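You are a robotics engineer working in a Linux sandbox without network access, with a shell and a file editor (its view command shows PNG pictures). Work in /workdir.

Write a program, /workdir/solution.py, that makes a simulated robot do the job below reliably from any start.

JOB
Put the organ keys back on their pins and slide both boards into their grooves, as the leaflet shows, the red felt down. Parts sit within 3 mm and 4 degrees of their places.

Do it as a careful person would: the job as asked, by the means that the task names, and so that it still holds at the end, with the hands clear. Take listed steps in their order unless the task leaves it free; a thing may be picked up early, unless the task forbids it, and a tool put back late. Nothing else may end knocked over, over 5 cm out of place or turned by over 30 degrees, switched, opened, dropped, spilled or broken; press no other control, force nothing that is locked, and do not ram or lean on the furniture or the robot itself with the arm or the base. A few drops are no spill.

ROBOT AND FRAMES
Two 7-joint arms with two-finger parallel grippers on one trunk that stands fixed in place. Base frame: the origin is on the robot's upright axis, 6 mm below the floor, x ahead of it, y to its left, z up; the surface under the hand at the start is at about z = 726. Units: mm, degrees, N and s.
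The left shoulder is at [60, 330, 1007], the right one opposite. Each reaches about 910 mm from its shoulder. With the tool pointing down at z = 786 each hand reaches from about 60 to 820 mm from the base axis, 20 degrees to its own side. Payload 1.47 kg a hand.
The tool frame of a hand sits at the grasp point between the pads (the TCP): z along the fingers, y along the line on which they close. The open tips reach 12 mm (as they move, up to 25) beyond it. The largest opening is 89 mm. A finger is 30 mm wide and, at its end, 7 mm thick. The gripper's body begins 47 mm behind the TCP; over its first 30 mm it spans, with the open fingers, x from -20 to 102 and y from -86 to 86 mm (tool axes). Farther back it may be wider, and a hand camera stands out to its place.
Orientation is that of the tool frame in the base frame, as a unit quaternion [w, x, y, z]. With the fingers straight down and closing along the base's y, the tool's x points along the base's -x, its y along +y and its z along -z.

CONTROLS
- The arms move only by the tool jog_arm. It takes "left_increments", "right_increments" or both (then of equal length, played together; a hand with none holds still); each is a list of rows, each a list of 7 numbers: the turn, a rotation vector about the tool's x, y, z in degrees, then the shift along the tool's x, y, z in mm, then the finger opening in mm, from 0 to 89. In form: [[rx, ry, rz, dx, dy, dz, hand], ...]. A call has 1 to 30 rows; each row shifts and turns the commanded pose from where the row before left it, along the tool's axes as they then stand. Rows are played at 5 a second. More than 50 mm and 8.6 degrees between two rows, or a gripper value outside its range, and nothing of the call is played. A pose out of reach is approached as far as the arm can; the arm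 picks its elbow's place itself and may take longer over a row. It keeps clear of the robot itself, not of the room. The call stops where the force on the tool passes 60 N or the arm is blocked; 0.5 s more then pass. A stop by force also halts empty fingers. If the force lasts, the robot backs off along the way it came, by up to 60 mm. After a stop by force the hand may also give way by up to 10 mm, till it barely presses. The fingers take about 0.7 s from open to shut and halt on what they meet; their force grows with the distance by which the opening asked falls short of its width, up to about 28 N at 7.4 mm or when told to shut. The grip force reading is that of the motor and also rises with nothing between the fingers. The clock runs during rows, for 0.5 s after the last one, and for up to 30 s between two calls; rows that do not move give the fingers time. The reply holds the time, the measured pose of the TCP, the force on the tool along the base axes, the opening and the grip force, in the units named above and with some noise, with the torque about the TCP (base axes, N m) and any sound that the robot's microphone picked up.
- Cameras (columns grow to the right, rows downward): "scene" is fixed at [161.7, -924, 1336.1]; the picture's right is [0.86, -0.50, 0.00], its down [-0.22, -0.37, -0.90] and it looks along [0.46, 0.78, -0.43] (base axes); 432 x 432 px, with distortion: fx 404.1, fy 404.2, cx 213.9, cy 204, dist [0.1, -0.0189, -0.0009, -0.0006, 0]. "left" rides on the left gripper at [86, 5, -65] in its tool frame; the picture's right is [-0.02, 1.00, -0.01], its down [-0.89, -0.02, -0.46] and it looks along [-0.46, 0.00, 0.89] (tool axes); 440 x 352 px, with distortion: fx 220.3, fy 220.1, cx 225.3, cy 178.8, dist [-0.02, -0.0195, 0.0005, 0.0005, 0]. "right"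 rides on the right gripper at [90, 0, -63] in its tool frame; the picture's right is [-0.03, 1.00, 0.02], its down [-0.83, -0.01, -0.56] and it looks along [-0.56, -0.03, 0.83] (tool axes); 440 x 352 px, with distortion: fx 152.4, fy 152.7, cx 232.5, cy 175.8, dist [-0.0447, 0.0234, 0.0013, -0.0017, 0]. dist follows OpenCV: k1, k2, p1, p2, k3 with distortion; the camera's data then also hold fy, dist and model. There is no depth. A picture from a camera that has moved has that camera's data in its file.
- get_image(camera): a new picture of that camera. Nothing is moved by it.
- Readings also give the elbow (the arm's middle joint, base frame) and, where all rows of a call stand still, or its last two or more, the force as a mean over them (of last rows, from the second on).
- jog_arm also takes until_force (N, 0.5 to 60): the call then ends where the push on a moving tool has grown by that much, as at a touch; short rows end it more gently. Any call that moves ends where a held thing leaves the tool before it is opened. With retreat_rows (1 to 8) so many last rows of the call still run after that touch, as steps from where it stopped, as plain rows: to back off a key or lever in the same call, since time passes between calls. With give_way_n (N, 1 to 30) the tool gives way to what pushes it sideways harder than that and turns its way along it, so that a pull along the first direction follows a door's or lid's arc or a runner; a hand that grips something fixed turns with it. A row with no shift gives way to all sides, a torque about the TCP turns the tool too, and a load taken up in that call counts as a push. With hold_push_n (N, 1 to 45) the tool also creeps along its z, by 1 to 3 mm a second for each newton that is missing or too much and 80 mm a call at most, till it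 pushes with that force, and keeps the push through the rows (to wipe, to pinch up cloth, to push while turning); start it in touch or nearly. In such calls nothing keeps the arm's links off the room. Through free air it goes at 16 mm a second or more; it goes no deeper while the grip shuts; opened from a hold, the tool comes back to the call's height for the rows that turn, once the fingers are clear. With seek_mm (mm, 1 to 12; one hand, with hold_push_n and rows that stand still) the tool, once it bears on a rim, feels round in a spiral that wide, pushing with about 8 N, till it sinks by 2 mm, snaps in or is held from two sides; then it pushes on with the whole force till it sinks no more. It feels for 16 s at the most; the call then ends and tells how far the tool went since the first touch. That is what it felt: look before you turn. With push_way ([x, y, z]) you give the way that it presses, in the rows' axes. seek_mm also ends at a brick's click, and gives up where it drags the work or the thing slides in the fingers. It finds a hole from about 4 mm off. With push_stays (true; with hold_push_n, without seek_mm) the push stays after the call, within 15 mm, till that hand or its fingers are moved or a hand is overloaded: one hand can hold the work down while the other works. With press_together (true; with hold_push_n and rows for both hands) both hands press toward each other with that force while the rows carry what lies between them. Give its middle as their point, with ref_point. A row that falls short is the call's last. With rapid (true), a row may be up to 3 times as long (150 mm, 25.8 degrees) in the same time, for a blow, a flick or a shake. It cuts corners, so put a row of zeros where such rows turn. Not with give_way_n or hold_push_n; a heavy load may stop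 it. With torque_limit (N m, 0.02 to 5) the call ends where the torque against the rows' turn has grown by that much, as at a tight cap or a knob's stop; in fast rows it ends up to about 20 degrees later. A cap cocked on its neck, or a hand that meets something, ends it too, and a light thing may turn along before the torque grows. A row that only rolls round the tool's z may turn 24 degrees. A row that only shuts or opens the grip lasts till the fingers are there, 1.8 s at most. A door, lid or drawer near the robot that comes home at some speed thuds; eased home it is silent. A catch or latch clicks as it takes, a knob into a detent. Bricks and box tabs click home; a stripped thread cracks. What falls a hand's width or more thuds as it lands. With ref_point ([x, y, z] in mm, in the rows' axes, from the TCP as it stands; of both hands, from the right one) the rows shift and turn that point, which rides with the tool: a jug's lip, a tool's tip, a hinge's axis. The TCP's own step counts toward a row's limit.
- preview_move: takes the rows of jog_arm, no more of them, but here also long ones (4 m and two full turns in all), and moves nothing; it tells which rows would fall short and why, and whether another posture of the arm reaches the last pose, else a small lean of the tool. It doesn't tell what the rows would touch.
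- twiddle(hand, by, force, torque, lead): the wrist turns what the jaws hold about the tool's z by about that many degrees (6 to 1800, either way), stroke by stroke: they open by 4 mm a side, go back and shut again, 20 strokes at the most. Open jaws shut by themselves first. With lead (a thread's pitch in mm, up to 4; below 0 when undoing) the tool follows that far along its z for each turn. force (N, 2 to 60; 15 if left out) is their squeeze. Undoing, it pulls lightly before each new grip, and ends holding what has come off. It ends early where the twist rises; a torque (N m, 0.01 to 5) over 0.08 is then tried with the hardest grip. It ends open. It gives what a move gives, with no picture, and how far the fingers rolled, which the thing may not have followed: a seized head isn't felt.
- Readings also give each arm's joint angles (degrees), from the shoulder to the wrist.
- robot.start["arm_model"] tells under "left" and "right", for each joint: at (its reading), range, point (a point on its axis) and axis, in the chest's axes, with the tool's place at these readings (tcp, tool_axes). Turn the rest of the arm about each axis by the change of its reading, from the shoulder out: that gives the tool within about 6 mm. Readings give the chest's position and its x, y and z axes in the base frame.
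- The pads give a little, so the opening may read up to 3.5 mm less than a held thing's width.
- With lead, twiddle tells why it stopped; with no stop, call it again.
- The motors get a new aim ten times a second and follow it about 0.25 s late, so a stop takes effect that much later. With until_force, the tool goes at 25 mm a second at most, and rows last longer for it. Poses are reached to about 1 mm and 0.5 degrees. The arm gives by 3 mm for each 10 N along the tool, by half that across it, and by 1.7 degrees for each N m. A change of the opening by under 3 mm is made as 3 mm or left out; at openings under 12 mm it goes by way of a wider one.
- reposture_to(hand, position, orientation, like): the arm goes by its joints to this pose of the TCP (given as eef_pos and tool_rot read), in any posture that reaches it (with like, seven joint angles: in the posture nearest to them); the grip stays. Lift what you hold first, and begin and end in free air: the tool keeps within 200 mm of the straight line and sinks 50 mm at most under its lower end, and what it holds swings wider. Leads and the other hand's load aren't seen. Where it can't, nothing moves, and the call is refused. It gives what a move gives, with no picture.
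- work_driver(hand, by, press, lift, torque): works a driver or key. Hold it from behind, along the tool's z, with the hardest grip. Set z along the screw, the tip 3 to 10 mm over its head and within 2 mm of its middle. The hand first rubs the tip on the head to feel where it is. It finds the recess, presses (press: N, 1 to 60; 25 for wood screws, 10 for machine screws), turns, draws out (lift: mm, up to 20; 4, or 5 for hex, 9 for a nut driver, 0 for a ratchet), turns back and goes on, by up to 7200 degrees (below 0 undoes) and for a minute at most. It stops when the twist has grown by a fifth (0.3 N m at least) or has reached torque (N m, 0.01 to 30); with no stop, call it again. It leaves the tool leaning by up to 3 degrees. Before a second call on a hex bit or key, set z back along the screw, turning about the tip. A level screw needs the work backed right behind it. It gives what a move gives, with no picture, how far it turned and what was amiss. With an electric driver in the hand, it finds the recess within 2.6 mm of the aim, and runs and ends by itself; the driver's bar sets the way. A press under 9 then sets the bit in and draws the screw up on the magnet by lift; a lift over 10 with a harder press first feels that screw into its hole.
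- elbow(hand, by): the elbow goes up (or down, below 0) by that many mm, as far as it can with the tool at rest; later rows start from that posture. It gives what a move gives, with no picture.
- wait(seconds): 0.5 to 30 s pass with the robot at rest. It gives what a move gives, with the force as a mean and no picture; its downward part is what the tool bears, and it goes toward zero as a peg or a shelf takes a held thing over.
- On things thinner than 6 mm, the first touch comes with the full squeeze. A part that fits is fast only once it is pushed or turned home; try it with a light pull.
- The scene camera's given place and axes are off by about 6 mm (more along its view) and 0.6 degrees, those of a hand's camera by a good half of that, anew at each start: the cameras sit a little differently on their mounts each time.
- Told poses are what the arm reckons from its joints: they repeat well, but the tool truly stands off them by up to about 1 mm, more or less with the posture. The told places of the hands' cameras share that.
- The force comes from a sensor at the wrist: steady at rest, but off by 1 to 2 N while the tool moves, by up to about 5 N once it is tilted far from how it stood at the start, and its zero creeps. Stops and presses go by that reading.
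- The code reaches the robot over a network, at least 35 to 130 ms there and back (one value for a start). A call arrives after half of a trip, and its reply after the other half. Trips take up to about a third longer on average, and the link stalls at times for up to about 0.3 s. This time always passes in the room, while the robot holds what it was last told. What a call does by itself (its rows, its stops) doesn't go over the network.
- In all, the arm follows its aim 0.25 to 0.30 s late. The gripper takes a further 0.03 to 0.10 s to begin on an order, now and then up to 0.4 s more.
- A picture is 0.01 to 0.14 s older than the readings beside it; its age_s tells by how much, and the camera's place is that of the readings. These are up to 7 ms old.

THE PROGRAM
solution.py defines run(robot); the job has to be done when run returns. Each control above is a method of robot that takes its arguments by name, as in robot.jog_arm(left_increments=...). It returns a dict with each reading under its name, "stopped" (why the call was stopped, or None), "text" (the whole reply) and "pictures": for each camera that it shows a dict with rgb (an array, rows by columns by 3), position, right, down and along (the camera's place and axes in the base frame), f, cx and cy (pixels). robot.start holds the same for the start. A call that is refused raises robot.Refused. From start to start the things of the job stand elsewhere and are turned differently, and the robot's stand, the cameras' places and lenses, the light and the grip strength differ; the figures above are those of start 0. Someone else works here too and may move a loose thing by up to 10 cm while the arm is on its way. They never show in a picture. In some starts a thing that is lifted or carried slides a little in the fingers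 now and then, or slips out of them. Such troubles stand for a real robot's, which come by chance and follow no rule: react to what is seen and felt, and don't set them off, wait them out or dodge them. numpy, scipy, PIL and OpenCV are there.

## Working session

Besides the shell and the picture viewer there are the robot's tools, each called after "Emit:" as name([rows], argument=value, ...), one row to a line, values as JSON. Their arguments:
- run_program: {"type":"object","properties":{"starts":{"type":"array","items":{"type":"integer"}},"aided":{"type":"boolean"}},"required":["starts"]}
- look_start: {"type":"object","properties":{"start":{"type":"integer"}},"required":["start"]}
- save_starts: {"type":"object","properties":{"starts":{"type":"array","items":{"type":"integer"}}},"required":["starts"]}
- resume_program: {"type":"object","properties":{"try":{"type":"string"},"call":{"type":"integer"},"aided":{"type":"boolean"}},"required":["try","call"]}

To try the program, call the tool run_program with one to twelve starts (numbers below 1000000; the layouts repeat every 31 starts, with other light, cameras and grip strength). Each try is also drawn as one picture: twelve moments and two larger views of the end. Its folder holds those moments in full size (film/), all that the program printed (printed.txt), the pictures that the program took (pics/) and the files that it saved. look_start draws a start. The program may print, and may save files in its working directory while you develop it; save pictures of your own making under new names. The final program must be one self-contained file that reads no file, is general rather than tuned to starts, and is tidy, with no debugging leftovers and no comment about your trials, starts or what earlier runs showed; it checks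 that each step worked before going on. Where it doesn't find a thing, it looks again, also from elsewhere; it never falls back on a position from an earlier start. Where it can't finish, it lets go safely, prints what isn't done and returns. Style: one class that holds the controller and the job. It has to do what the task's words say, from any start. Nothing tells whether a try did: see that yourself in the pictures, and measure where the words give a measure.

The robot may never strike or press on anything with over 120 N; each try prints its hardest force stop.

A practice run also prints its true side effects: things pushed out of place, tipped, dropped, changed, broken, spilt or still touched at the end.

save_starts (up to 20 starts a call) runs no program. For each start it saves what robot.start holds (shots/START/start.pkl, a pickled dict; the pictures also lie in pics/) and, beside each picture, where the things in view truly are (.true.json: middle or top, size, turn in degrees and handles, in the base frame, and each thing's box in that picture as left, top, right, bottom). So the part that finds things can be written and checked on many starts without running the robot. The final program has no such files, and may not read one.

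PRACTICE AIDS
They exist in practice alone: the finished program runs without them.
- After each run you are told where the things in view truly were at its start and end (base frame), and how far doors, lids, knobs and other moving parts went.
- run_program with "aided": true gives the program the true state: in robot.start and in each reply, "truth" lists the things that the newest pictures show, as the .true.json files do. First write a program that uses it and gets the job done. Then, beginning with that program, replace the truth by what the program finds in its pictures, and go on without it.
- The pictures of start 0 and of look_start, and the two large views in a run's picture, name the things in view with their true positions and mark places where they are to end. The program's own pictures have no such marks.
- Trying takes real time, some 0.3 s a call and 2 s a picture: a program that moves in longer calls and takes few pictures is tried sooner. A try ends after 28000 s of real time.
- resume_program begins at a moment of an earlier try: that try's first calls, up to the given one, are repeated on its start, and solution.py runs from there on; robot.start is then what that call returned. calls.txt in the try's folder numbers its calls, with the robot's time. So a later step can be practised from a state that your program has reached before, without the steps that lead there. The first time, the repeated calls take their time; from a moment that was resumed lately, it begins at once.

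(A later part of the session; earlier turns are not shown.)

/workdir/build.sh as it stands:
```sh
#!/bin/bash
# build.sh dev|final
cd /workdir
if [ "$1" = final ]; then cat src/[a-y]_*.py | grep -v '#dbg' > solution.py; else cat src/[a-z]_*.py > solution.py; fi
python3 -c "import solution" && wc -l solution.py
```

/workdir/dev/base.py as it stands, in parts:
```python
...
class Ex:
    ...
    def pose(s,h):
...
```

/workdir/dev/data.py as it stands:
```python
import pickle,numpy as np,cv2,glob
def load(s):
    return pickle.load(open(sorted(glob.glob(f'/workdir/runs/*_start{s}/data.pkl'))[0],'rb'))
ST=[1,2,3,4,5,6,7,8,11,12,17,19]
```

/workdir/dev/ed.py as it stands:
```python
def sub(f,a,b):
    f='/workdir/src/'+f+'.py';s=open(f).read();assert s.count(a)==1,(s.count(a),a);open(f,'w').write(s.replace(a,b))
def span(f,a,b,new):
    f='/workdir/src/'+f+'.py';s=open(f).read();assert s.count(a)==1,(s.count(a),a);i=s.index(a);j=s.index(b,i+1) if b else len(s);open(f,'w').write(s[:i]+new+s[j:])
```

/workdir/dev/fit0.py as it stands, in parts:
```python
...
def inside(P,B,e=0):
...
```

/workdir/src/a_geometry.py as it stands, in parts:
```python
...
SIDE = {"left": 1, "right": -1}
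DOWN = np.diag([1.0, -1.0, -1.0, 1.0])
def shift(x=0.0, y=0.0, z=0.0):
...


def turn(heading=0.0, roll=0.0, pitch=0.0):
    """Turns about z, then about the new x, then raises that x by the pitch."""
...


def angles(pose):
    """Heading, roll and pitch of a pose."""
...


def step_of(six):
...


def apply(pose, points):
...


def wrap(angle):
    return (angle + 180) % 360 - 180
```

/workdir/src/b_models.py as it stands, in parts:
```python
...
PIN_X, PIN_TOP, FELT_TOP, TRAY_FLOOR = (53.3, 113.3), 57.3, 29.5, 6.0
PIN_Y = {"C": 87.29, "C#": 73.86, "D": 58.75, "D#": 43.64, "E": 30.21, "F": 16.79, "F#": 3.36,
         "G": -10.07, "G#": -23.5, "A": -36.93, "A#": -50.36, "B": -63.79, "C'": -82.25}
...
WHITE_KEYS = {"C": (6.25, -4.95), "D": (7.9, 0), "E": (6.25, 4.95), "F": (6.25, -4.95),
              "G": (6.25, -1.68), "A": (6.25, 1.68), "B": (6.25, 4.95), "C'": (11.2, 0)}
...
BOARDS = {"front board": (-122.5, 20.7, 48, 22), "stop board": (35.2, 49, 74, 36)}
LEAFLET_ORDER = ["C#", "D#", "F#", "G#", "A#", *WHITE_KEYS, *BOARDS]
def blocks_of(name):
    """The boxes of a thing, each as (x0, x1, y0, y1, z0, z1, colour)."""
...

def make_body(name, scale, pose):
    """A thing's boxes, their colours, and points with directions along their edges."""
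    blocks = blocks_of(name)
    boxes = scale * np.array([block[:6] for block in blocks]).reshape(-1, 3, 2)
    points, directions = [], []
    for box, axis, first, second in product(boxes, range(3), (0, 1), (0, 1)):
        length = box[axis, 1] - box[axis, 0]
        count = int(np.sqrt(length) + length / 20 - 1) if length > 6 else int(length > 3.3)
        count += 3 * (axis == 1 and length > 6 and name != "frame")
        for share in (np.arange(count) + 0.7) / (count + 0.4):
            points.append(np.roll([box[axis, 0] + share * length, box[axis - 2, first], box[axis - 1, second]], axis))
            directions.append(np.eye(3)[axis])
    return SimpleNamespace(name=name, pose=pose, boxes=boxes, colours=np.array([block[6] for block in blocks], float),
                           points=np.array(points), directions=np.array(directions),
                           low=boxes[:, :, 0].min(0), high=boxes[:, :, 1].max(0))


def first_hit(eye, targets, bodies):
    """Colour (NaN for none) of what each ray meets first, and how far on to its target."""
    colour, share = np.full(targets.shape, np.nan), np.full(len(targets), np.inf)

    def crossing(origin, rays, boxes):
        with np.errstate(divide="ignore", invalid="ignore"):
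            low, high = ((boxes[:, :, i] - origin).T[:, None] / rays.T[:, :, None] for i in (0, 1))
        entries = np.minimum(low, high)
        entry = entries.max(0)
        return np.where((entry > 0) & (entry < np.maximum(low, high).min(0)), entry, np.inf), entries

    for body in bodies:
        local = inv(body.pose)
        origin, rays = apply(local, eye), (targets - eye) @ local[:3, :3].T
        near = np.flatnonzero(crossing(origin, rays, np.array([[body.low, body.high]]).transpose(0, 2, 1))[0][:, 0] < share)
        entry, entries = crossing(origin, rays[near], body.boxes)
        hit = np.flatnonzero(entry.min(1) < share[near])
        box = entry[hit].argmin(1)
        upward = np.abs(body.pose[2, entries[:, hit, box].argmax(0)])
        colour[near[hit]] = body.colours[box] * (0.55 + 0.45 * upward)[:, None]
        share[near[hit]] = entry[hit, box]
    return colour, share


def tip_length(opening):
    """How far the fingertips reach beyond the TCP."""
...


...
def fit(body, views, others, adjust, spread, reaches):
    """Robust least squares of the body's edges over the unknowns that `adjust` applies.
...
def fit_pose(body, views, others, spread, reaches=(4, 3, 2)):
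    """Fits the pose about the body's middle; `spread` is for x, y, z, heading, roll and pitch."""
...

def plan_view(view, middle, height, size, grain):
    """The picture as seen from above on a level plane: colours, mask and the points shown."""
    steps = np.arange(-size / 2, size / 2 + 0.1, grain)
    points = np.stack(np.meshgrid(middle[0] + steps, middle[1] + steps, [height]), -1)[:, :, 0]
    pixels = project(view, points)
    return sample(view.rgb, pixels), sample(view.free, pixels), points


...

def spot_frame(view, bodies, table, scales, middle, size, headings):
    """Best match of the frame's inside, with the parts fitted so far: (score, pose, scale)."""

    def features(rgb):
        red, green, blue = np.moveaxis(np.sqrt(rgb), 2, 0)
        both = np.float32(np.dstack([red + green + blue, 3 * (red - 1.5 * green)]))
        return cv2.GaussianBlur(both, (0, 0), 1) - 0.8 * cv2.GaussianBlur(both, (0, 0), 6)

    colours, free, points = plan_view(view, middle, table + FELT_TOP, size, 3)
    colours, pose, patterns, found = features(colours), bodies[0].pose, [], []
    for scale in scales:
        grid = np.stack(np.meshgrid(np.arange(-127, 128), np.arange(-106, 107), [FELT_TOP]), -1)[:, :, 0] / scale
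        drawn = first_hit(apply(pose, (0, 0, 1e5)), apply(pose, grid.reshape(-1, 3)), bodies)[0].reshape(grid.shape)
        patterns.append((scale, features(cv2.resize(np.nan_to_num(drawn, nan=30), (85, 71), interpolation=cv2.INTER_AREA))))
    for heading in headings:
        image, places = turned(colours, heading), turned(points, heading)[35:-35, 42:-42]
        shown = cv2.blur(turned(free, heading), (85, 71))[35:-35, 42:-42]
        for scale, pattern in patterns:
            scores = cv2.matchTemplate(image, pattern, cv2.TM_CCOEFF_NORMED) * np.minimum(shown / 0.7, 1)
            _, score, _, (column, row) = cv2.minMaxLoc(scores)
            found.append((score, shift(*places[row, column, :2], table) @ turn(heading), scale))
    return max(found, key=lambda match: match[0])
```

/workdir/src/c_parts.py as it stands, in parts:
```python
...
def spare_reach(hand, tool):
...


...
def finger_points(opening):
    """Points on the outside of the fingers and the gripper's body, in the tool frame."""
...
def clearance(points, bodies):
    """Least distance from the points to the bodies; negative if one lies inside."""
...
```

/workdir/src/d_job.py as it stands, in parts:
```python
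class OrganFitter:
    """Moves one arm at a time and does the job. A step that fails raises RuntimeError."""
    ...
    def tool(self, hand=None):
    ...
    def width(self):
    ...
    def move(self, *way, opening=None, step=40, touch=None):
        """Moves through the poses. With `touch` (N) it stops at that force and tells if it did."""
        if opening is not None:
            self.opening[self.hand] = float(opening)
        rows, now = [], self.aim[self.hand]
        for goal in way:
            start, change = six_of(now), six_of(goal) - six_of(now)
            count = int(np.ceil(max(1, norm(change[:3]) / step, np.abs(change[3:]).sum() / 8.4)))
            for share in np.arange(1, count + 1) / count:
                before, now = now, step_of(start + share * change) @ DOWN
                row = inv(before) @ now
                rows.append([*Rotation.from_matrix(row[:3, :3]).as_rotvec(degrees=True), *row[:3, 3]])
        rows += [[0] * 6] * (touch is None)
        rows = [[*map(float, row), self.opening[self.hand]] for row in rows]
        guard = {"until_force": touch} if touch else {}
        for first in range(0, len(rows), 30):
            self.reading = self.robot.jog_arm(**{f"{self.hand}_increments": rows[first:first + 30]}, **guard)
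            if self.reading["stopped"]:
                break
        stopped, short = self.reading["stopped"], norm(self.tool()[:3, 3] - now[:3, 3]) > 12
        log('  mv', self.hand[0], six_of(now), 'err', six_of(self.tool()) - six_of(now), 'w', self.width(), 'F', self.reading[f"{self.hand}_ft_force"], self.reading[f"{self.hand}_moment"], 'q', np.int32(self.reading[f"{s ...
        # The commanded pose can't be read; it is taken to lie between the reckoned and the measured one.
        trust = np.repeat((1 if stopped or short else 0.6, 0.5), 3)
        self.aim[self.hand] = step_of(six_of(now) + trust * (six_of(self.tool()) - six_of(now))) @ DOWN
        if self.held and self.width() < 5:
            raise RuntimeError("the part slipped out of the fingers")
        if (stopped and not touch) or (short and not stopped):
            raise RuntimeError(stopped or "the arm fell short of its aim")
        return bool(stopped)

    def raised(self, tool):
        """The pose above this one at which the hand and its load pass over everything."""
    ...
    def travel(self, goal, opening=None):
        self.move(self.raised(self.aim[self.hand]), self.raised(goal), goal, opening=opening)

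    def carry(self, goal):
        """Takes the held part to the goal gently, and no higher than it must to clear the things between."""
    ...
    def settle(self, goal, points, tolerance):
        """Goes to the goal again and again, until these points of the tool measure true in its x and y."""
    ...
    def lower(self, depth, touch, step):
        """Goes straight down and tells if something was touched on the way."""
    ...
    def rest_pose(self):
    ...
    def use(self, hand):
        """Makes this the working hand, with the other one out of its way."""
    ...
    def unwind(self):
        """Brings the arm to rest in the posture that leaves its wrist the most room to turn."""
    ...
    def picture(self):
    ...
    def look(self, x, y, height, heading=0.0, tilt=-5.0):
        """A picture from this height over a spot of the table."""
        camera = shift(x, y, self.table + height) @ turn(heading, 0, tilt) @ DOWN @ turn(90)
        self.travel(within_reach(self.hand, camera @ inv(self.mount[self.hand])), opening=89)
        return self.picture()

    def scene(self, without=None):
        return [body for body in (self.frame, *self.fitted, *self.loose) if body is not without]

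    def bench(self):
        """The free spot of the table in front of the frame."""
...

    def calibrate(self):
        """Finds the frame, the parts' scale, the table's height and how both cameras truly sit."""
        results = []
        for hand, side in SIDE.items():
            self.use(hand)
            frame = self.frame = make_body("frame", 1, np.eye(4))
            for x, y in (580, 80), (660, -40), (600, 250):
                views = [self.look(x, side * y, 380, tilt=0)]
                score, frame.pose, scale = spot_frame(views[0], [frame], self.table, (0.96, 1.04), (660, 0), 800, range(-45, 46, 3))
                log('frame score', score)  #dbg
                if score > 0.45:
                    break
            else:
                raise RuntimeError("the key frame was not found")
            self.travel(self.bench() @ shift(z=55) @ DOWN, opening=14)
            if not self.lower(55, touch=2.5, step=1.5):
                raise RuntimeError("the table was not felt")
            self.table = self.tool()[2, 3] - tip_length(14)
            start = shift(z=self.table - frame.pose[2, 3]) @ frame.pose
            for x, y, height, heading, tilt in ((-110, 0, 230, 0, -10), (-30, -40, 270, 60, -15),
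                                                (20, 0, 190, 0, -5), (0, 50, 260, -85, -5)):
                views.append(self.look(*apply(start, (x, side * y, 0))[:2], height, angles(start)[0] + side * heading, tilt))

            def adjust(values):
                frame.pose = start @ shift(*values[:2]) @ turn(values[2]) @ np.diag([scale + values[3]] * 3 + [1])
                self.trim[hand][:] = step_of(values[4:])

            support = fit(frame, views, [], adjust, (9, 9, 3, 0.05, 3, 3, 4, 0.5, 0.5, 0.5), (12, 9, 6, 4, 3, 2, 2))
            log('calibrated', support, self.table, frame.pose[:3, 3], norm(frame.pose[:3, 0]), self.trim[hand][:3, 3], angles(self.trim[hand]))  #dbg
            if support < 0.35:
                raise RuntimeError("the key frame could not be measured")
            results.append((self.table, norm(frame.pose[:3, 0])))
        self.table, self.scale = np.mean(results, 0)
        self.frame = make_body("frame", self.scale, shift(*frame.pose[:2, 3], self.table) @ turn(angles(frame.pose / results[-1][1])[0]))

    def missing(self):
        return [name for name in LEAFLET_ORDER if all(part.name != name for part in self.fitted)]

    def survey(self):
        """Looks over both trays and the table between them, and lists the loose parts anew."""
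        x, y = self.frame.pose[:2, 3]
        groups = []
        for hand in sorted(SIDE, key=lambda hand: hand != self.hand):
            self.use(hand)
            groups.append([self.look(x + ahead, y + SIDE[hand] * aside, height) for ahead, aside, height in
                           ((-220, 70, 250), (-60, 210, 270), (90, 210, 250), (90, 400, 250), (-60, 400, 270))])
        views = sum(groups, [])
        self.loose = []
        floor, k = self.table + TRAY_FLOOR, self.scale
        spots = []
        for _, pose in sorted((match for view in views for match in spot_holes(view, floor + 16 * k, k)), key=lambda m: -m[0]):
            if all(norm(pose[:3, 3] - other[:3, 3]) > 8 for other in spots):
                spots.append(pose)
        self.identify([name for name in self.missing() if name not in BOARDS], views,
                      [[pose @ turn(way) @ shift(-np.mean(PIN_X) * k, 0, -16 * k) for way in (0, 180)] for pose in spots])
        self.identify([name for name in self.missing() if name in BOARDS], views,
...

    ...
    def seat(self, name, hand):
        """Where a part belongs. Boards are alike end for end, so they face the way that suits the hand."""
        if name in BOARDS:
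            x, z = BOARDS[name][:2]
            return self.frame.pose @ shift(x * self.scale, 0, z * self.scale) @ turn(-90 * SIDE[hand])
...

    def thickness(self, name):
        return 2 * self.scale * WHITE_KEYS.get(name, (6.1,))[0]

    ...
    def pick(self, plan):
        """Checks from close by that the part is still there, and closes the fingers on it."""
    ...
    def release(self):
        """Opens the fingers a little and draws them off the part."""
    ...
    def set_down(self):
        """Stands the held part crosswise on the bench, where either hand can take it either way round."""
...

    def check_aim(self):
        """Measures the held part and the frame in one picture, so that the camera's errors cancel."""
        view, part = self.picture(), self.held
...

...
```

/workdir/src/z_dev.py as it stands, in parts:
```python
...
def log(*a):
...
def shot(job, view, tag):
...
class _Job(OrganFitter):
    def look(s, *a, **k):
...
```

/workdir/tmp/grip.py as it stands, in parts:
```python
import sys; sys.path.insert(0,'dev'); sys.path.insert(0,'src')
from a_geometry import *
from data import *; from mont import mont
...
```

View /workdir/runs/012_start4/film.png

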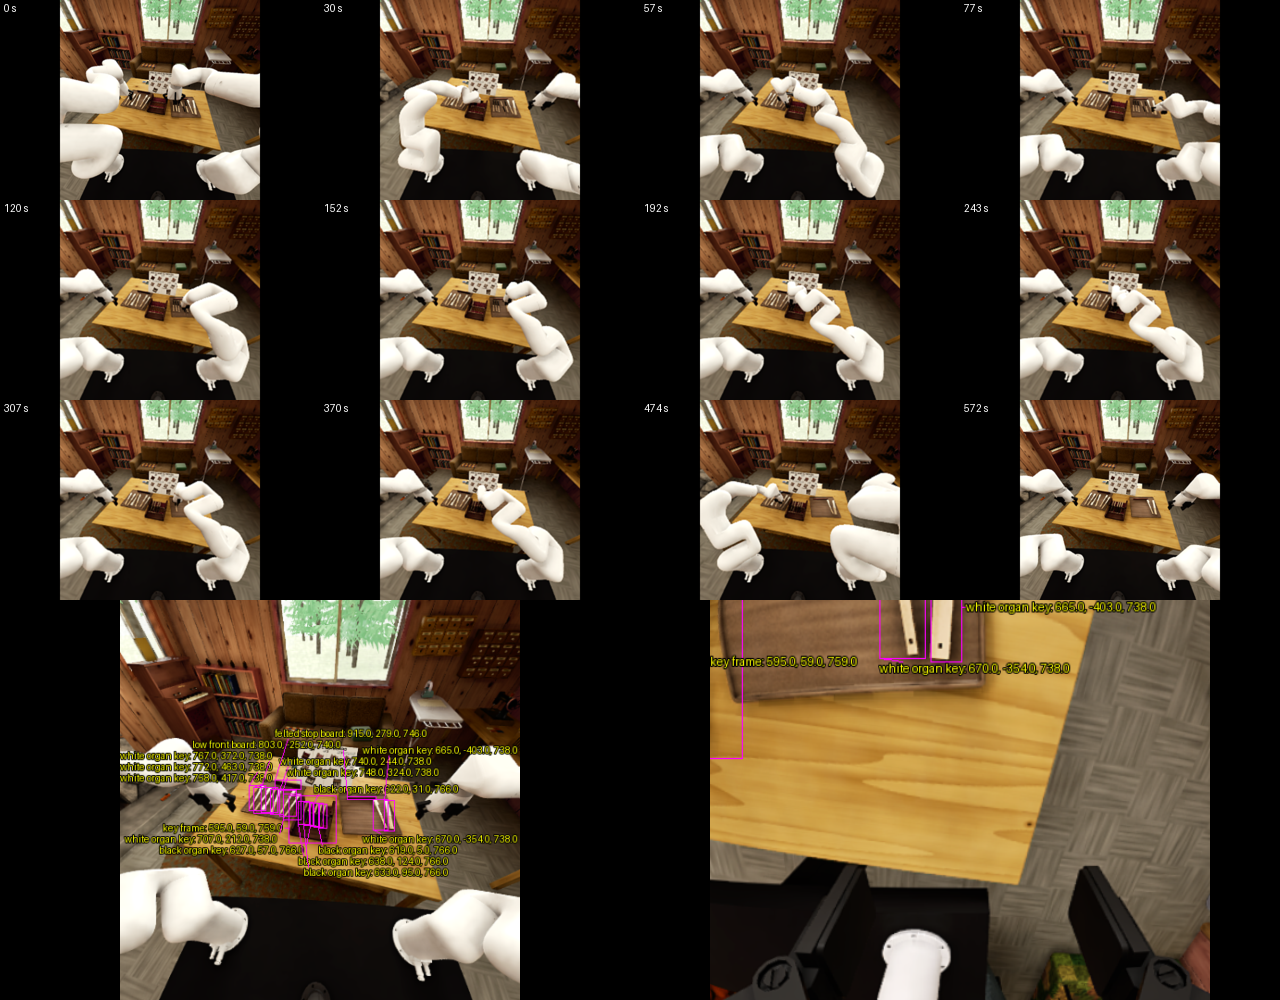

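```bash
cd /workdir
python3 - <<'E'
import sys; sys.path.insert(0,'dev')
from ed import *
sub('a_geometry','''

def wrap(angle):
    return (angle + 180) % 360 - 180
''','')
span('b_models','def make_body(','def first_hit','''def seat_of(name, scale):
    """Where a part belongs, in the frame's axes."""
    if name in BOARDS:
        return shift(BOARDS[name][0] * scale, 0, BOARDS[name][1] * scale) @ turn(90)
    return shift(0, PIN_Y[name] * scale, FELT_TOP * scale)


def make_body(name, scale, pose):
    """A thing's boxes, their colours, and points with directions along their edges."""
    blocks = blocks_of(name)
    boxes = scale * np.array([block[:6] for block in blocks]).reshape(-1, 3, 2)
    points, directions = [], []
    for box, axis, first, second in product(boxes, range(3), (0, 1), (0, 1)):
        length = box[axis, 1] - box[axis, 0]
        count = int(np.sqrt(length) + length / 20 - 1) if length > 6 else int(length > 3.3)
        count += 3 * (axis == 1 and length > 6 and name != "frame")
        for share in (np.arange(count) + 0.7) / (count + 0.4):
            points.append(np.roll([box[axis, 0] + share * length, box[axis - 2, first], box[axis - 1, second]], axis))
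            directions.append(np.eye(3)[axis])
    return SimpleNamespace(name=name, pose=pose, boxes=boxes, colours=np.array([block[6] for block in blocks], float),
                           points=np.array(points), directions=np.array(directions),
                           low=boxes[:, :, 0].min(0), high=boxes[:, :, 1].max(0))


def moved_boxes(pose, boxes):
    """Boxes after a shift and quarter turns."""
    return np.sort(apply(pose, boxes.transpose(0, 2, 1)), 1).transpose(0, 2, 1)


def join(frame, part, seat):
    """Makes a seated part a piece of the frame. It has play lengthwise, so only its long edges count."""
    points = apply(seat, part.points[part.directions[:, 0] == 1][::2])
    frame.points = np.r_[frame.points, points]
    frame.directions = np.r_[frame.directions, np.tile(seat[:3, 0], (len(points), 1))]
    frame.boxes, frame.colours = np.r_[frame.boxes, moved_boxes(seat, part.boxes)], np.r_[frame.colours, part.colours]
    frame.high = frame.boxes[:, :, 1].max(0)


''')
span('b_models','def spot_frame','    def features','''def spot_frame(view, frame, table, scales, middle, size, headings):
    """Best match of the frame's inside, with the parts fitted so far: (score, pose, scale)."""

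''')
sub('b_models','colours, pose, patterns, found = features(colours), bodies[0].pose, [], []','colours, patterns, found = features(colours), [], []')
sub('b_models','first_hit(apply(pose, (0, 0, 1e5)), apply(pose, grid.reshape(-1, 3)), bodies)','first_hit(apply(frame.pose, (0, 0, 1e5)), apply(frame.pose, grid.reshape(-1, 3)), [frame])')
sub('b_models','''def plan_view(''','''def support_in(view, body, others):
    """How well one picture bears out the body as it stands."""
    return fit(body, [view], others, lambda values: None, [1], [2])


def plan_view(''')

sub('d_job','''            self.opening[self.hand] = float(opening)''','''            self.opening[self.hand] = float(min(opening, 89))''')
sub('d_job','''        if (stopped and not touch) or''','''        if stopped and "left the tool" in stopped and not self.held:
            return self.move(*way, step=step, touch=touch)
        if (stopped and not touch) or''')
sub('d_job','''camera @ inv(self.mount[self.hand])), opening=89)''','''camera @ inv(self.mount[self.hand])), opening=0 if self.held else 89)''')
sub('d_job','''(self.frame, *self.fitted, *self.loose)''','''(self.frame, *self.loose)''')
sub('d_job','''        self.move(self.raised(self.aim[self.hand]), self.raised(goal), goal, opening=opening)
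''','''        if self.tool()[2, 3] < self.table + 110:
            self.move(self.raised(self.aim[self.hand]))
        self.move(self.raised(self.aim[self.hand]), self.raised(goal), goal, opening=opening)
''')
span('d_job','    def calibrate(self)','    def survey','''    def calibrate(self):
        """Finds the frame, the parts' scale, the table's height and how this hand's camera truly sits."""
        side = SIDE[self.hand]
        for x, y in (580, 80), (660, -40), (600, 250), (540, 0), (640, 120):
            frame = self.frame = make_body("frame", 1, np.eye(4))
            views = [self.look(x, side * y, 380, tilt=0)]
            score, frame.pose, scale = spot_frame(views[0], frame, self.table, (0.96, 1.04), (660, 0), 800, range(-45, 46, 3))
            log('frame score', score)  #dbg
            if score < 0.45:
                continue
            self.travel(self.bench() @ shift(z=110) @ DOWN, opening=14)
            if self.lower(65, touch=5, step=5) or not self.lower(45, touch=2.5, step=1.5):
                continue
            self.table = self.tool()[2, 3] - tip_length(14)
            start = shift(z=self.table - frame.pose[2, 3]) @ frame.pose
            for ahead, aside, height, heading, tilt in ((-110, 0, 230, 0, -10), (-30, -40, 270, 60, -15),
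                                                        (20, 0, 190, 0, -5), (0, 50, 260, -85, -5)):
                spot = apply(start, (ahead, side * aside, 0))
                views.append(self.look(*spot[:2], height, angles(start)[0] + side * heading, tilt))

            def adjust(values):
                frame.pose = start @ shift(*values[:2]) @ turn(values[2]) @ np.diag([scale + values[3]] * 3 + [1])
                self.trim[self.hand][:] = step_of(values[4:])

            fit(frame, views, [], adjust, (9, 9, 3, 0.05, 3, 3, 4, 0.5, 0.5, 0.5), (12, 9, 6, 4, 3, 2, 2))
            log('calibrated', np.array([support_in(view, frame, []) for view in views]), self.table, frame.pose[:3, 3], norm(frame.pose[:3, 0]), self.trim[self.hand][:3, 3], angles(self.trim[self.hand]))  #dbg
            if min(support_in(view, frame, []) for view in views) > 0.25:
                scale = norm(frame.pose[:3, 0])
                self.frame = make_body("frame", scale, frame.pose @ np.diag([1 / scale] * 3 + [1]))
                return self.table, scale
            self.trim[self.hand][:] = np.eye(4)
        raise RuntimeError("the key frame was not found")

    def follow_frame(self, view, others):
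        """Measures the frame anew in this picture, and tells if it still stands there."""
        before = self.frame.pose
        support = fit_pose(self.frame, [view], others, (0.7, 0.7, 0.01, 0.3, 0.01, 0.01))
        log('frame fit', support, (inv(before) @ self.frame.pose)[:2, 3], angles(inv(before) @ self.frame.pose)[0])  #dbg
        return support > 0.25 and norm(self.frame.pose[:3, 3] - before[:3, 3]) < 3

    def find_frame(self):
        """Looks for the frame around its last place."""
        (x, y), heading, others = self.frame.pose[:2, 3], angles(self.frame.pose)[0], [self.held] * bool(self.held)
        for ahead, aside in (-50, 0), (-20, 90), (-90, -70):
            views = [self.look(x + ahead, y + aside * SIDE[self.hand], 360, tilt=0)]
            score, self.frame.pose, _ = spot_frame(views[0], self.frame, self.table, [1], (x, y), 640, heading + np.arange(-45, 46, 3))
            log('find frame', score, self.frame.pose[:2, 3], angles(self.frame.pose)[0])  #dbg
            if score > 0.35:
                spot = apply(self.frame.pose, (-30, 50 * SIDE[self.hand], 0))
                views.append(self.look(*spot[:2], 250, angles(self.frame.pose)[0]))
                fit_pose(self.frame, views, others, (5, 5, 0.01, 2, 0.01, 0.01), (9, 6, 4, 3, 2))
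                if self.follow_frame(views[1], others):
                    return
        raise RuntimeError("the key frame was not found again")

    def missing(self):
        return [name for name in LEAFLET_ORDER if name not in self.fitted]

''')
span('d_job','''        if name in BOARDS:
            x, z = BOARDS[name][:2]''','    def thickness','''        return self.frame.pose @ seat_of(name, self.scale) @ turn(180 * (name in BOARDS and hand == "left"))

''')
span('d_job','    def check_aim(self)',None,'''    def measure_grip(self, view):
        """Measures how the part sits in the fingers, in which it may have slid."""
        part, pads, trials = self.held, self.tool() @ DOWN @ shift(z=-20), []
        for along, pitch in product((0, -4, 4, -9, 9), (0, -4, 4)):
            slid = bool(along or pitch)
            part.pose = pads @ shift(along) @ turn(pitch=pitch) @ inv(pads) @ self.tool() @ self.grip
            spread = (3, 0.5, 1.5, 0.5, 0.3, 2) if slid else (1, 0.5, 0.4, 0.5, 0.3, 0.4)
            trials.append((fit_pose(part, [view], [], spread, (6, 4, 2, 2)) - 0.04 * slid, part.pose))
        support, part.pose = max(trials, key=lambda trial: trial[0])
        before = self.tool() @ self.grip  #dbg
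        log('held fit', support, trials[0][0], (inv(before) @ part.pose)[:3, 3], angles(inv(before) @ part.pose))  #dbg
        self.grip = inv(self.tool()) @ part.pose

    def take_aim(self, name, place):
        """Holds the part at this place over its seat. It and the frame are measured in one picture,
        so that the camera's errors cancel."""
        for _ in range(3):
            goal = self.seat(name, self.hand) @ place @ inv(self.grip)
            if norm(goal[:2, 3] - self.tool()[:2, 3]) > 20:
                self.carry(goal)
            else:
                self.move(goal, step=10)
            view = self.picture()
            self.measure_grip(view)
            there = self.follow_frame(view, [self.held])
            shot(self, view, 'aim')  #dbg
            if there:
                return
            self.find_frame()
        raise RuntimeError("the key frame could not be measured")

    def follow_down(self, name, place):
        """Lowers the held part from this place toward its seat, as far as the fingers can follow."""
        fingers = apply(self.seat(name, self.hand) @ place @ inv(self.grip), finger_points(self.width() + 5))
        room = apply(place, self.held.points)[:, 2].min() - 0.5
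        self.lower(next((depth for depth in np.arange(room, 0, -0.5) if clearance(fingers - (0, 0, depth), [self.frame]) > 0.5), 0),
                   touch=3, step=1.2)
        left = (inv(self.seat(name, self.hand)) @ self.tool() @ self.grip)  #dbg
        log('insert', name, 'at', left[:3, 3], angles(left))  #dbg

    def thread_key(self, name):
        """Puts the held key on its pins, tail first."""
        entry, holes = self.scale * (PIN_TOP - FELT_TOP), [(self.scale * x, 0, 0) for x in PIN_X]
        # The play of the holes is used to keep the white keys' heads clear of the black keys.
        slope = shift(-0.4 if name in WHITE_KEYS else 0.4) @ turn(pitch=-1.5)
        self.take_aim(name, shift(z=entry + 29) @ slope)
        for ahead, aside in (0, 0), (0, 0), (0, 1), (0, -1), (-1.5, 0), (1.5, 0):
            self.take_aim(name, shift(z=entry + 11) @ slope)
            place, seat = shift(ahead, aside, entry + 5) @ slope, self.seat(name, self.hand)
            self.settle(seat @ place @ inv(self.grip), apply(self.grip, holes), (0.6, 0.4))
            self.follow_down(name, place)
            if apply(inv(seat) @ self.tool() @ self.grip, holes)[0, 2] < entry - 3.5:
                return
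        raise RuntimeError("the key would not go on its pins")

    def thread_board(self, name):
        """Feels the held board into its grooves: first the end under the camera, then the other."""
        entry, half = self.scale * (BOARDS[name][2] - BOARDS[name][1]), self.held.high[0]

        def place(along, first, second):
            """The board's pose for two ends, each given as (aside, height over the groove's mouth)."""
            heading, pitch = np.degrees(np.subtract(first, second) / (2 * half))
            return shift(along, (first[0] + second[0]) / 2, entry + (first[1] + second[1]) / 2) @ turn(heading, 0, pitch)

        def tool_for(*ends):
            return self.seat(name, self.hand) @ place(*ends) @ inv(self.grip)

        def feel_in(above, inside):
            for aside in 0, 1, -1, 2, -2, 0.5, -0.5, 3, -3:
                self.settle(tool_for(*above(aside)), apply(self.grip, [(half, 0, 0), (-half, 0, 0)]), 0.45)
                touched = self.move(tool_for(*inside(aside)), touch=1.8, step=0.7)
                log('feel', aside, touched, apply(inv(self.seat(name, self.hand)) @ self.tool() @ self.grip, [(half, 0, -entry), (-half, 0, -entry)]).ravel())  #dbg
                if not touched:
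                    return aside
            raise RuntimeError("the board would not go into its grooves")

        self.take_aim(name, shift(z=self.scale * (86 - BOARDS[name][1])))
        self.take_aim(name, shift(z=entry + 6))
        first = feel_in(lambda aside: (-3.5, (aside, 3), (0, 11)), lambda aside: (-3.5, (aside, -4), (0, 4)))
        self.move(tool_for(4, (first, -4), (0, 4)), touch=1.8, step=0.7)
        along = (inv(self.seat(name, self.hand)) @ self.tool() @ self.grip)[0, 3] - 0.7
        log('along', along)  #dbg
        second = feel_in(lambda aside: (along, (first, -4), (aside, 3)), lambda aside: (along, (first, -8), (aside, -4)))
        self.move(tool_for(along, (first, -7), (second, -7)), touch=3, step=0.7)
        self.follow_down(name, place(along, (first, -7), (second, -7)))

    def insert(self, name):
        """Takes the held part to its seat, lets it go, and makes sure that it is home."""
        self.thread_board(name) if name in BOARDS else self.thread_key(name)
        self.held.pose = self.tool() @ self.grip; name in BOARDS and shot(self, self.picture(), 'low')  #dbg
        part = self.release()
        part.name = name
        self.check_seating(part)
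        self.press(part)
        join(self.frame, part, seat_of(name, self.scale))
        self.fitted.append(name)

    def check_seating(self, part):
        """Looks from aside whether the part stands in line over its seat, however far it has sunk."""
        side = SIDE[self.hand]
        for _ in range(2):
            seat, heading = self.seat(part.name, self.hand), angles(self.frame.pose)[0]
            if part.name in BOARDS:
                view = self.look(*apply(seat, (0, -70 * side, 0))[:2], 230, heading, 0)
            else:
                aside = side if abs(PIN_Y[part.name]) < 45 else -np.sign(PIN_Y[part.name])
                view = self.look(*apply(seat, (30, 75 * aside, 0))[:2], 220, heading, -10)
            trials = []
            for height, pitch in [(0, 0), *product((4, 10, 16, 22), (-3, 0, 3))]:
                part.pose = seat @ shift(z=height) @ turn(pitch=pitch)
                trials.append((fit_pose(part, [view], [self.frame], (0.5, 0.2, 1.5, 0.1, 0.5, 1), (3, 2)), part.pose))
            support, part.pose = max(trials, key=lambda trial: trial[0])
            rise = apply(inv(seat) @ part.pose, [(part.low[0], 0, 0), (part.high[0], 0, 0)])[:, 2]  #dbg
            log('seating', part.name, support, trials[0][0], rise); self.held = part; shot(self, view, 'after'); self.held = None  #dbg
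            if self.follow_frame(view, [part]) and support > 0.25:
                return
            self.find_frame()
        raise RuntimeError("the part is not over its seat")

    def press(self, part):
        """Pushes the part home with a corner of the shut fingers, and feels by their height that it is."""
        k, seat = self.scale, self.seat(part.name, self.hand)
        if part.name in BOARDS:
            spot = seat @ shift(0, -2.5 * SIDE[self.hand], part.high[2])
        else:
            y, limit = PIN_Y[part.name] * k, 95 * k - 17
            spot = seat @ shift(78 * k, np.clip(y, -limit, limit) - y, 16 * k)
        for pitch in range(20, 41, 5):
            goal = spot @ turn(pitch=pitch) @ DOWN @ shift(15, 0, -24)
            if spare_reach(self.hand, shift(z=32) @ goal) > 10:
                break
        self.travel(shift(z=60) @ goal if spare_reach(self.hand, shift(z=60) @ goal) > 5 else shift(z=32) @ goal, opening=0)
        self.settle(shift(z=32) @ goal, [(0, 0, 24)], 1)
        for force in 8, 16, 28, 42:
            self.lower(self.tool()[2, 3] - goal[2, 3] + 3 + force / 3, touch=force, step=2.5)
            left = self.tool()[2, 3] - goal[2, 3]
            log('pressed', force, left)  #dbg
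            if abs(left) < 1.8:
                return
        raise RuntimeError("the part does not go home")

    def work(self):
        setbacks = 0
        while self.missing() and setbacks < 3:
            name = self.missing()[0]
            try:
                plan = self.plan(name)
                self.pick(plan)
                self.insert(name) if plan.final else self.set_down()
            except RuntimeError as trouble:
                log('TROUBLE', name, trouble)  #dbg
                setbacks += 1
                if self.held and self.width() > 5: return  #dbg
                spot, was = self.tool(), self.held
                self.held = None
                self.move(self.raised(self.aim[self.hand]))
                for dx, dy in ((-70, -70), (-70, 70), (50, 70), (50, -70)) * bool(was): self.look(spot[0, 3] + dx, spot[1, 3] + dy, 260)  #dbg
                self.find_frame()
                self.survey()
        self.travel(self.rest_pose(), opening=89)

    def run(self):
        for self.hand in SIDE:
            self.unwind()
        results = []
        for hand in SIDE:
            self.use(hand)
            results.append(self.calibrate())
        self.table, self.scale = np.mean(results, 0)
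        self.frame = make_body("frame", self.scale, shift(z=self.table - self.frame.pose[2, 3]) @ self.frame.pose)
        self.survey()
        self.work()


def run(robot):
    OrganFitter(robot).run()
''')
E
./build.sh dev; cat dev/lib.py | head -40
```

```text
1013 solution.py
import sys,glob,time; sys.path.insert(0,'/workdir/dev')
from data import *; from mont import mont
for _f in sorted(glob.glob('/workdir/src/[a-y]_*.py')): exec(compile(open(_f).read(),_f,'exec'))
np.set_printoptions(precision=2,suppress=True,linewidth=200)
from lay import things
def draw(view,bodies,sc=2,crop=None,gamma=.6):
    im=cv2.resize((255*(np.clip(view.rgb[...,::-1],0,255)/255)**gamma).astype(np.uint8),None,fx=sc,fy=sc,interpolation=cv2.INTER_CUBIC)
    allp=[]
    for b in bodies:
        m=match_edges(view,b,[o for o in bodies if o is not b],2)
        uv=project(view,apply(b.pose,m.points)); ok=(norm(uv-m.pixels,axis=1)<.9)&(m.weights>0); allp.append(uv)
        for p,o in zip((uv+.5)*sc-.5,ok):
            x,y=np.int32(np.round(p)); im[y:y+1+(sc>2),x:x+1+(sc>2)]=(0,255,0) if o else (255,80,0)
    return im
import pickle
def setup(s):
    cal=pickle.load(open('/workdir/tmp/cal.pkl','rb'));d=load(s)
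    V=[make_view(p,cal[s,p['hand']][0],p['tool'],p['opening']) for p in d['views']]
    k=(cal[s,'left'][2]+cal[s,'right'][2])/2; F=cal[s,'left'][1].copy();F[2,3]=(F[2,3]+cal[s,'right'][1][2,3])/2
    return V,make_body('frame',k,F),k
def truthposes(s,k,T=None):
    import json
    if T is None:
        T=json.load(open(f'/workdir/shots/{s}/pics/000_scene.true.json'))['things']
    K=[t for t in T if 'organ' in t['name']]
    if len(K)!=13: return None
    out={}
    for n,t in zip(PIN_Y,K):
        out[n]=shift(*t['centre'][:2],t['foot_top_z'][0])@turn(t['yaw']+90)@shift(-k*(6.7 if n in WHITE_KEYS else 32.35),-k*WHITE_KEYS.get(n,(0,0))[1])
    return out
```

Emit:
run_program(starts=[2,4,5])

```text
start 2: the program ran to its end; ended at 924 s after 519 calls; force stops 0; side effects: none; picture: runs/016_start2/film.png
truly, at the start (base frame, mm): key frame middle [616.0, 8.0, 760.0], turned -84.0 degrees; white organ key middle [634.0, 378.0, 740.0], turned 100.0 degrees; black organ key middle [705.0, -175.0, 745.0], turned 114.0 degrees; white organ key middle [658.0, 263.0, 740.0], turned 109.0 degrees; black organ key middle [883.0, -255.0, 745.0], turned -162.0 degrees; white organ key middle [777.0, -370.0, 740.0], turned 119.0 degrees; white organ key middle [672.0, 183.0, 740.0], turned 101.0 degrees; black organ key middle [731.0, -208.0, 745.0], turned -67.0 degrees; white organ key middle [621.0, 426.0, 740.0], turned -84.0 degrees; black organ key middle [737.0, -282.0, 745.0], turned 110.0 degrees; white organ key middle [662.0, 229.0, 740.0], turned -72.0 degrees; black organ key middle [751.0, -347.0, 745.0], turned 119.0 degrees; white organ key middle [643.0, 329.0, 740.0], turned 100.0 degrees; white organ key middle [792.0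, -405.0, 740.0], turned 114.0 degrees; low front board middle [787.0, 321.0, 742.0], turned 98.0 degrees; felted stop board middle [725.0, -244.0, 748.0], turned -153.0 degrees
truly, at the end (base frame, mm): key frame middle [616.0, 9.0, 760.0], turned -84.0 degrees; white organ key middle [615.0, 88.0, 768.0], turned -84.0 degrees; black organ key middle [652.0, -35.0, 767.0], turned -84.0 degrees; white organ key middle [623.0, -1.0, 762.0], turned -84.0 degrees; black organ key middle [649.0, -10.0, 767.0], turned -85.0 degrees; white organ key middle [625.0, -24.0, 762.0], turned -84.0 degrees; white organ key middle [536.0, -45.0, 776.0], turned -66.0 degrees; white organ key middle [792.0, -405.0, 740.0], turned 114.0 degrees; low front board middle [787.0, 321.0, 742.0], turned 98.0 degrees; felted stop board middle [725.0, -244.0, 748.0], turned -153.0 degrees; white key tray middle [678.0, 311.0, 732.0], turned -80.0 degrees; black key tray middle [761.0, -292.0, 732.0], turned -67.0 degrees

start 4: the program ran to its end; ended at 1160 s after 636 calls; force stops 0; side effects: none; picture: runs/016_start4/film.png
truly, at the start (base frame, mm): key frame middle [646.0, -149.0, 760.0], turned -99.0 degrees; white organ key middle [728.0, 216.0, 738.0], turned 78.0 degrees; black organ key middle [875.0, 100.0, 744.0], turned -1.0 degrees; white organ key middle [719.0, 127.0, 738.0], turned 87.0 degrees; black organ key middle [656.0, -370.0, 744.0], turned 102.0 degrees; white organ key middle [633.0, -544.0, 738.0], turned 94.0 degrees; white organ key middle [704.0, 25.0, 738.0], turned 74.0 degrees; black organ key middle [641.0, -417.0, 744.0], turned 101.0 degrees; white organ key middle [741.0, 260.0, 738.0], turned 85.0 degrees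; black organ key middle [642.0, -453.0, 744.0], turned -81.0 degrees; white organ key middle [704.0, 70.0, 738.0], turned 78.0 degrees; black organ key middle [643.0, -494.0, 744.0], turned 94.0 degrees; white organ key middle [738.0, 174.0, 738.0], turned -98.0 degrees; white organ key middle [646.0, -590.0, 738.0], turned 86.0 degrees; low front board middle [645.0, -333.0, 740.0], turned 4.0 degrees; felted stop board middle [799.0, -462.0, 747.0], turned 90.0 degrees
truly, at the end (base frame, mm): key frame middle [646.0, -148.0, 760.0], turned -99.0 degrees; white organ key middle [666.0, -68.0, 764.0], turned -99.0 degrees; black organ key middle [671.0, -203.0, 768.0], turned -99.0 degrees; white organ key middle [662.0, -91.0, 762.0], turned -99.0 degrees; black organ key middle [686.0, -110.0, 768.0], turned -99.0 degrees; white organ key middle [644.0, -208.0, 762.0], turned -99.0 degrees; white organ key middle [654.0, -137.0, 762.0], turned -99.0 degrees; black organ key middle [680.0, -150.0, 768.0], turned -99.0 degrees; white organ key middle [651.0, -161.0, 762.0], turned -99.0 degrees; black organ key middle [690.0, -81.0, 768.0], turned -99.0 degrees; white organ key middle [648.0, -184.0, 762.0], turned -99.0 degrees; black organ key middle [676.0, -177.0, 768.0], turned -99.0 degrees; white organ key middle [659.0, -115.0, 762.0], turned -99.0 degrees; white organ key middle [640.0, -231.0, 762.0], turned -99.0 degrees; low front board middle [526.0, -129.0, 754.0], turned 81.0 degrees; felted stop board middle [681.0, -154.0, 790.0], turned -99.0 degrees

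start 5: the program ran to its end; ended at 937 s after 508 calls; force stops 0; side effects: the hand isn't clear of octave frame; picture: runs/016_start5/film.png
truly, at the start (base frame, mm): key frame middle [601.0, -62.0, 751.0], turned -73.0 degrees; white organ key middle [616.0, 344.0, 728.0], turned 96.0 degrees; black organ key middle [671.0, -229.0, 734.0], turned 93.0 degrees; white organ key middle [625.0, 249.0, 728.0], turned -80.0 degrees; black organ key middle [829.0, -334.0, 734.0], turned -172.0 degrees; white organ key middle [705.0, -433.0, 728.0], turned 97.0 degrees; white organ key middle [636.0, 155.0, 728.0], turned -84.0 degrees; black organ key middle [691.0, -315.0, 734.0], turned 98.0 degrees; white organ key middle [608.0, 390.0, 728.0], turned 92.0 degrees; black organ key middle [703.0, -341.0, 734.0], turned 98.0 degrees; white organ key middle [630.0, 204.0, 728.0], turned 96.0 degrees; black organ key middle [762.0, 287.0, 734.0], turned 6.0 degrees; white organ key middle [619.0, 295.0, 728.0], turned 94.0 degrees; white organ key middle [707.0, -471.0, 728.0], turned 97.0 degrees; low front board middle [693.0, -265.0, 730.0], turned 8.0 degrees; felted stop board middle [707.0, -392.0, 738.0], turned -169.0 degrees
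truly, at the end (base frame, mm): key frame middle [602.0, -62.0, 751.0], turned -73.0 degrees; white organ key middle [606.0, -48.0, 753.0], turned -73.0 degrees; black organ key middle [622.0, -9.0, 759.0], turned -73.0 degrees; white organ key middle [591.0, -2.0, 753.0], turned -73.0 degrees; black organ key middle [651.0, -102.0, 759.0], turned -73.0 degrees; white organ key middle [628.0, -118.0, 753.0], turned -73.0 degrees; white organ key middle [585.0, 21.0, 753.0], turned -73.0 degrees; black organ key middle [635.0, -49.0, 759.0], turned -73.0 degrees; white organ key middle [612.0, -71.0, 753.0], turned -73.0 degrees; black organ key middle [643.0, -76.0, 759.0], turned -73.0 degrees; white organ key middle [621.0, -95.0, 753.0], turned -73.0 degrees; black organ key middle [613.0, 21.0, 759.0], turned -73.0 degrees; white organ key middle [599.0, -25.0, 753.0], turned -73.0 degrees; white organ key middle [635.0, -142.0, 753.0], turned -73.0 degrees; low front board middle [693.0, -265.0, 730.0], turned 8.0 degrees; felted stop board middle [707.0, -392.0, 738.0], turned -169.0 degrees
EXC
```

```bash
cd /workdir; cat > S <<'E'
#!/bin/bash
# S run-number : short summary of each start
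for d in runs/$1_start*; do echo "== $d"; grep -a -e TROUBLE -e Trace -e END -e SOUND -e 'find frame' ${2:+-e "$2"} $d/log.txt | sed -e 's/Traceback.*\(.\{250\}\)$/EXC \1/' | cut -c1-${W:-260}; done
E
chmod +x S; ./S 016 calibrated
```

```text
== runs/016_start2
18 calibrated [0.52 0.46 0.55 0.46 0.51] 725.1 [615.42 8.42 725.1 ] 0.94 [-0.38 1.23 1.54] [0.08 -0.08 -0.27]
34 calibrated [0.44 0.48 0.5 0.46 0.51] 725.3 [615.78 8.31 725.3 ] 0.94 [-0.19 -0.22 -3.41] [0.24 0.07 0.08]
298 TROUBLE E the part is no longer where it was
301 find frame 0.78 [616.23 10.45] 5.77
458 TROUBLE B the part slipped out of the fingers
469 find frame 0.7 [616.26 10.61] 5.8
492 TROUBLE B no such part was seen within reach
495 find frame 0.69 [616.43 10.74] 5.76
519 END clock 924.3 real 975.31 cpu 72.27
== runs/016_start4
18 calibrated [0.53 0.48 0.59 0.51 0.55] 724.0 [646.93 -148.78 724. ] 1.0 [9.02 3.45 -1.63] [0.02 -0.23 -0.25]
34 calibrated [0.53 0.51 0.53 0.45 0.46] 723.4 [646.4 -148.16 723.4 ] 1.0 [-1.28 2.54 -3.43] [0.08 -0.17 -0.41]
636 END clock 1159.8 real 1237.18 cpu 53.97
== runs/016_start5
18 calibrated [0.34 0.34 0.45 0.46 0.47] 712.5 [600.85 -62.42 712.5 ] 1.04 [-0.53 4.5 2.51] [0.14 -0.16 -0.11]
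34 calibrated [0.45 0.37 0.45 0.36 0.41] 712.6 [601.11 -62.24 712.6 ] 1.03 [0.29 -0.26 0.26] [0.1 -0.21 0.1 ]
507 TROUBLE C' the arm fell short of its aim
508 EXC line 949, in work self.move(self.raised(self.aim[self.hand])) ~~~~~~~~~^^^^^^^^^^^^^^^^^^^^^^^^^^^^^^^^^^ File "solution.py", line 504, in move raise RuntimeError(stopped or "the arm fell short of its aim") RuntimeError: the arm fell short of its aim
508 END clock 937.2 real 1006.53 cpu 44.29
```

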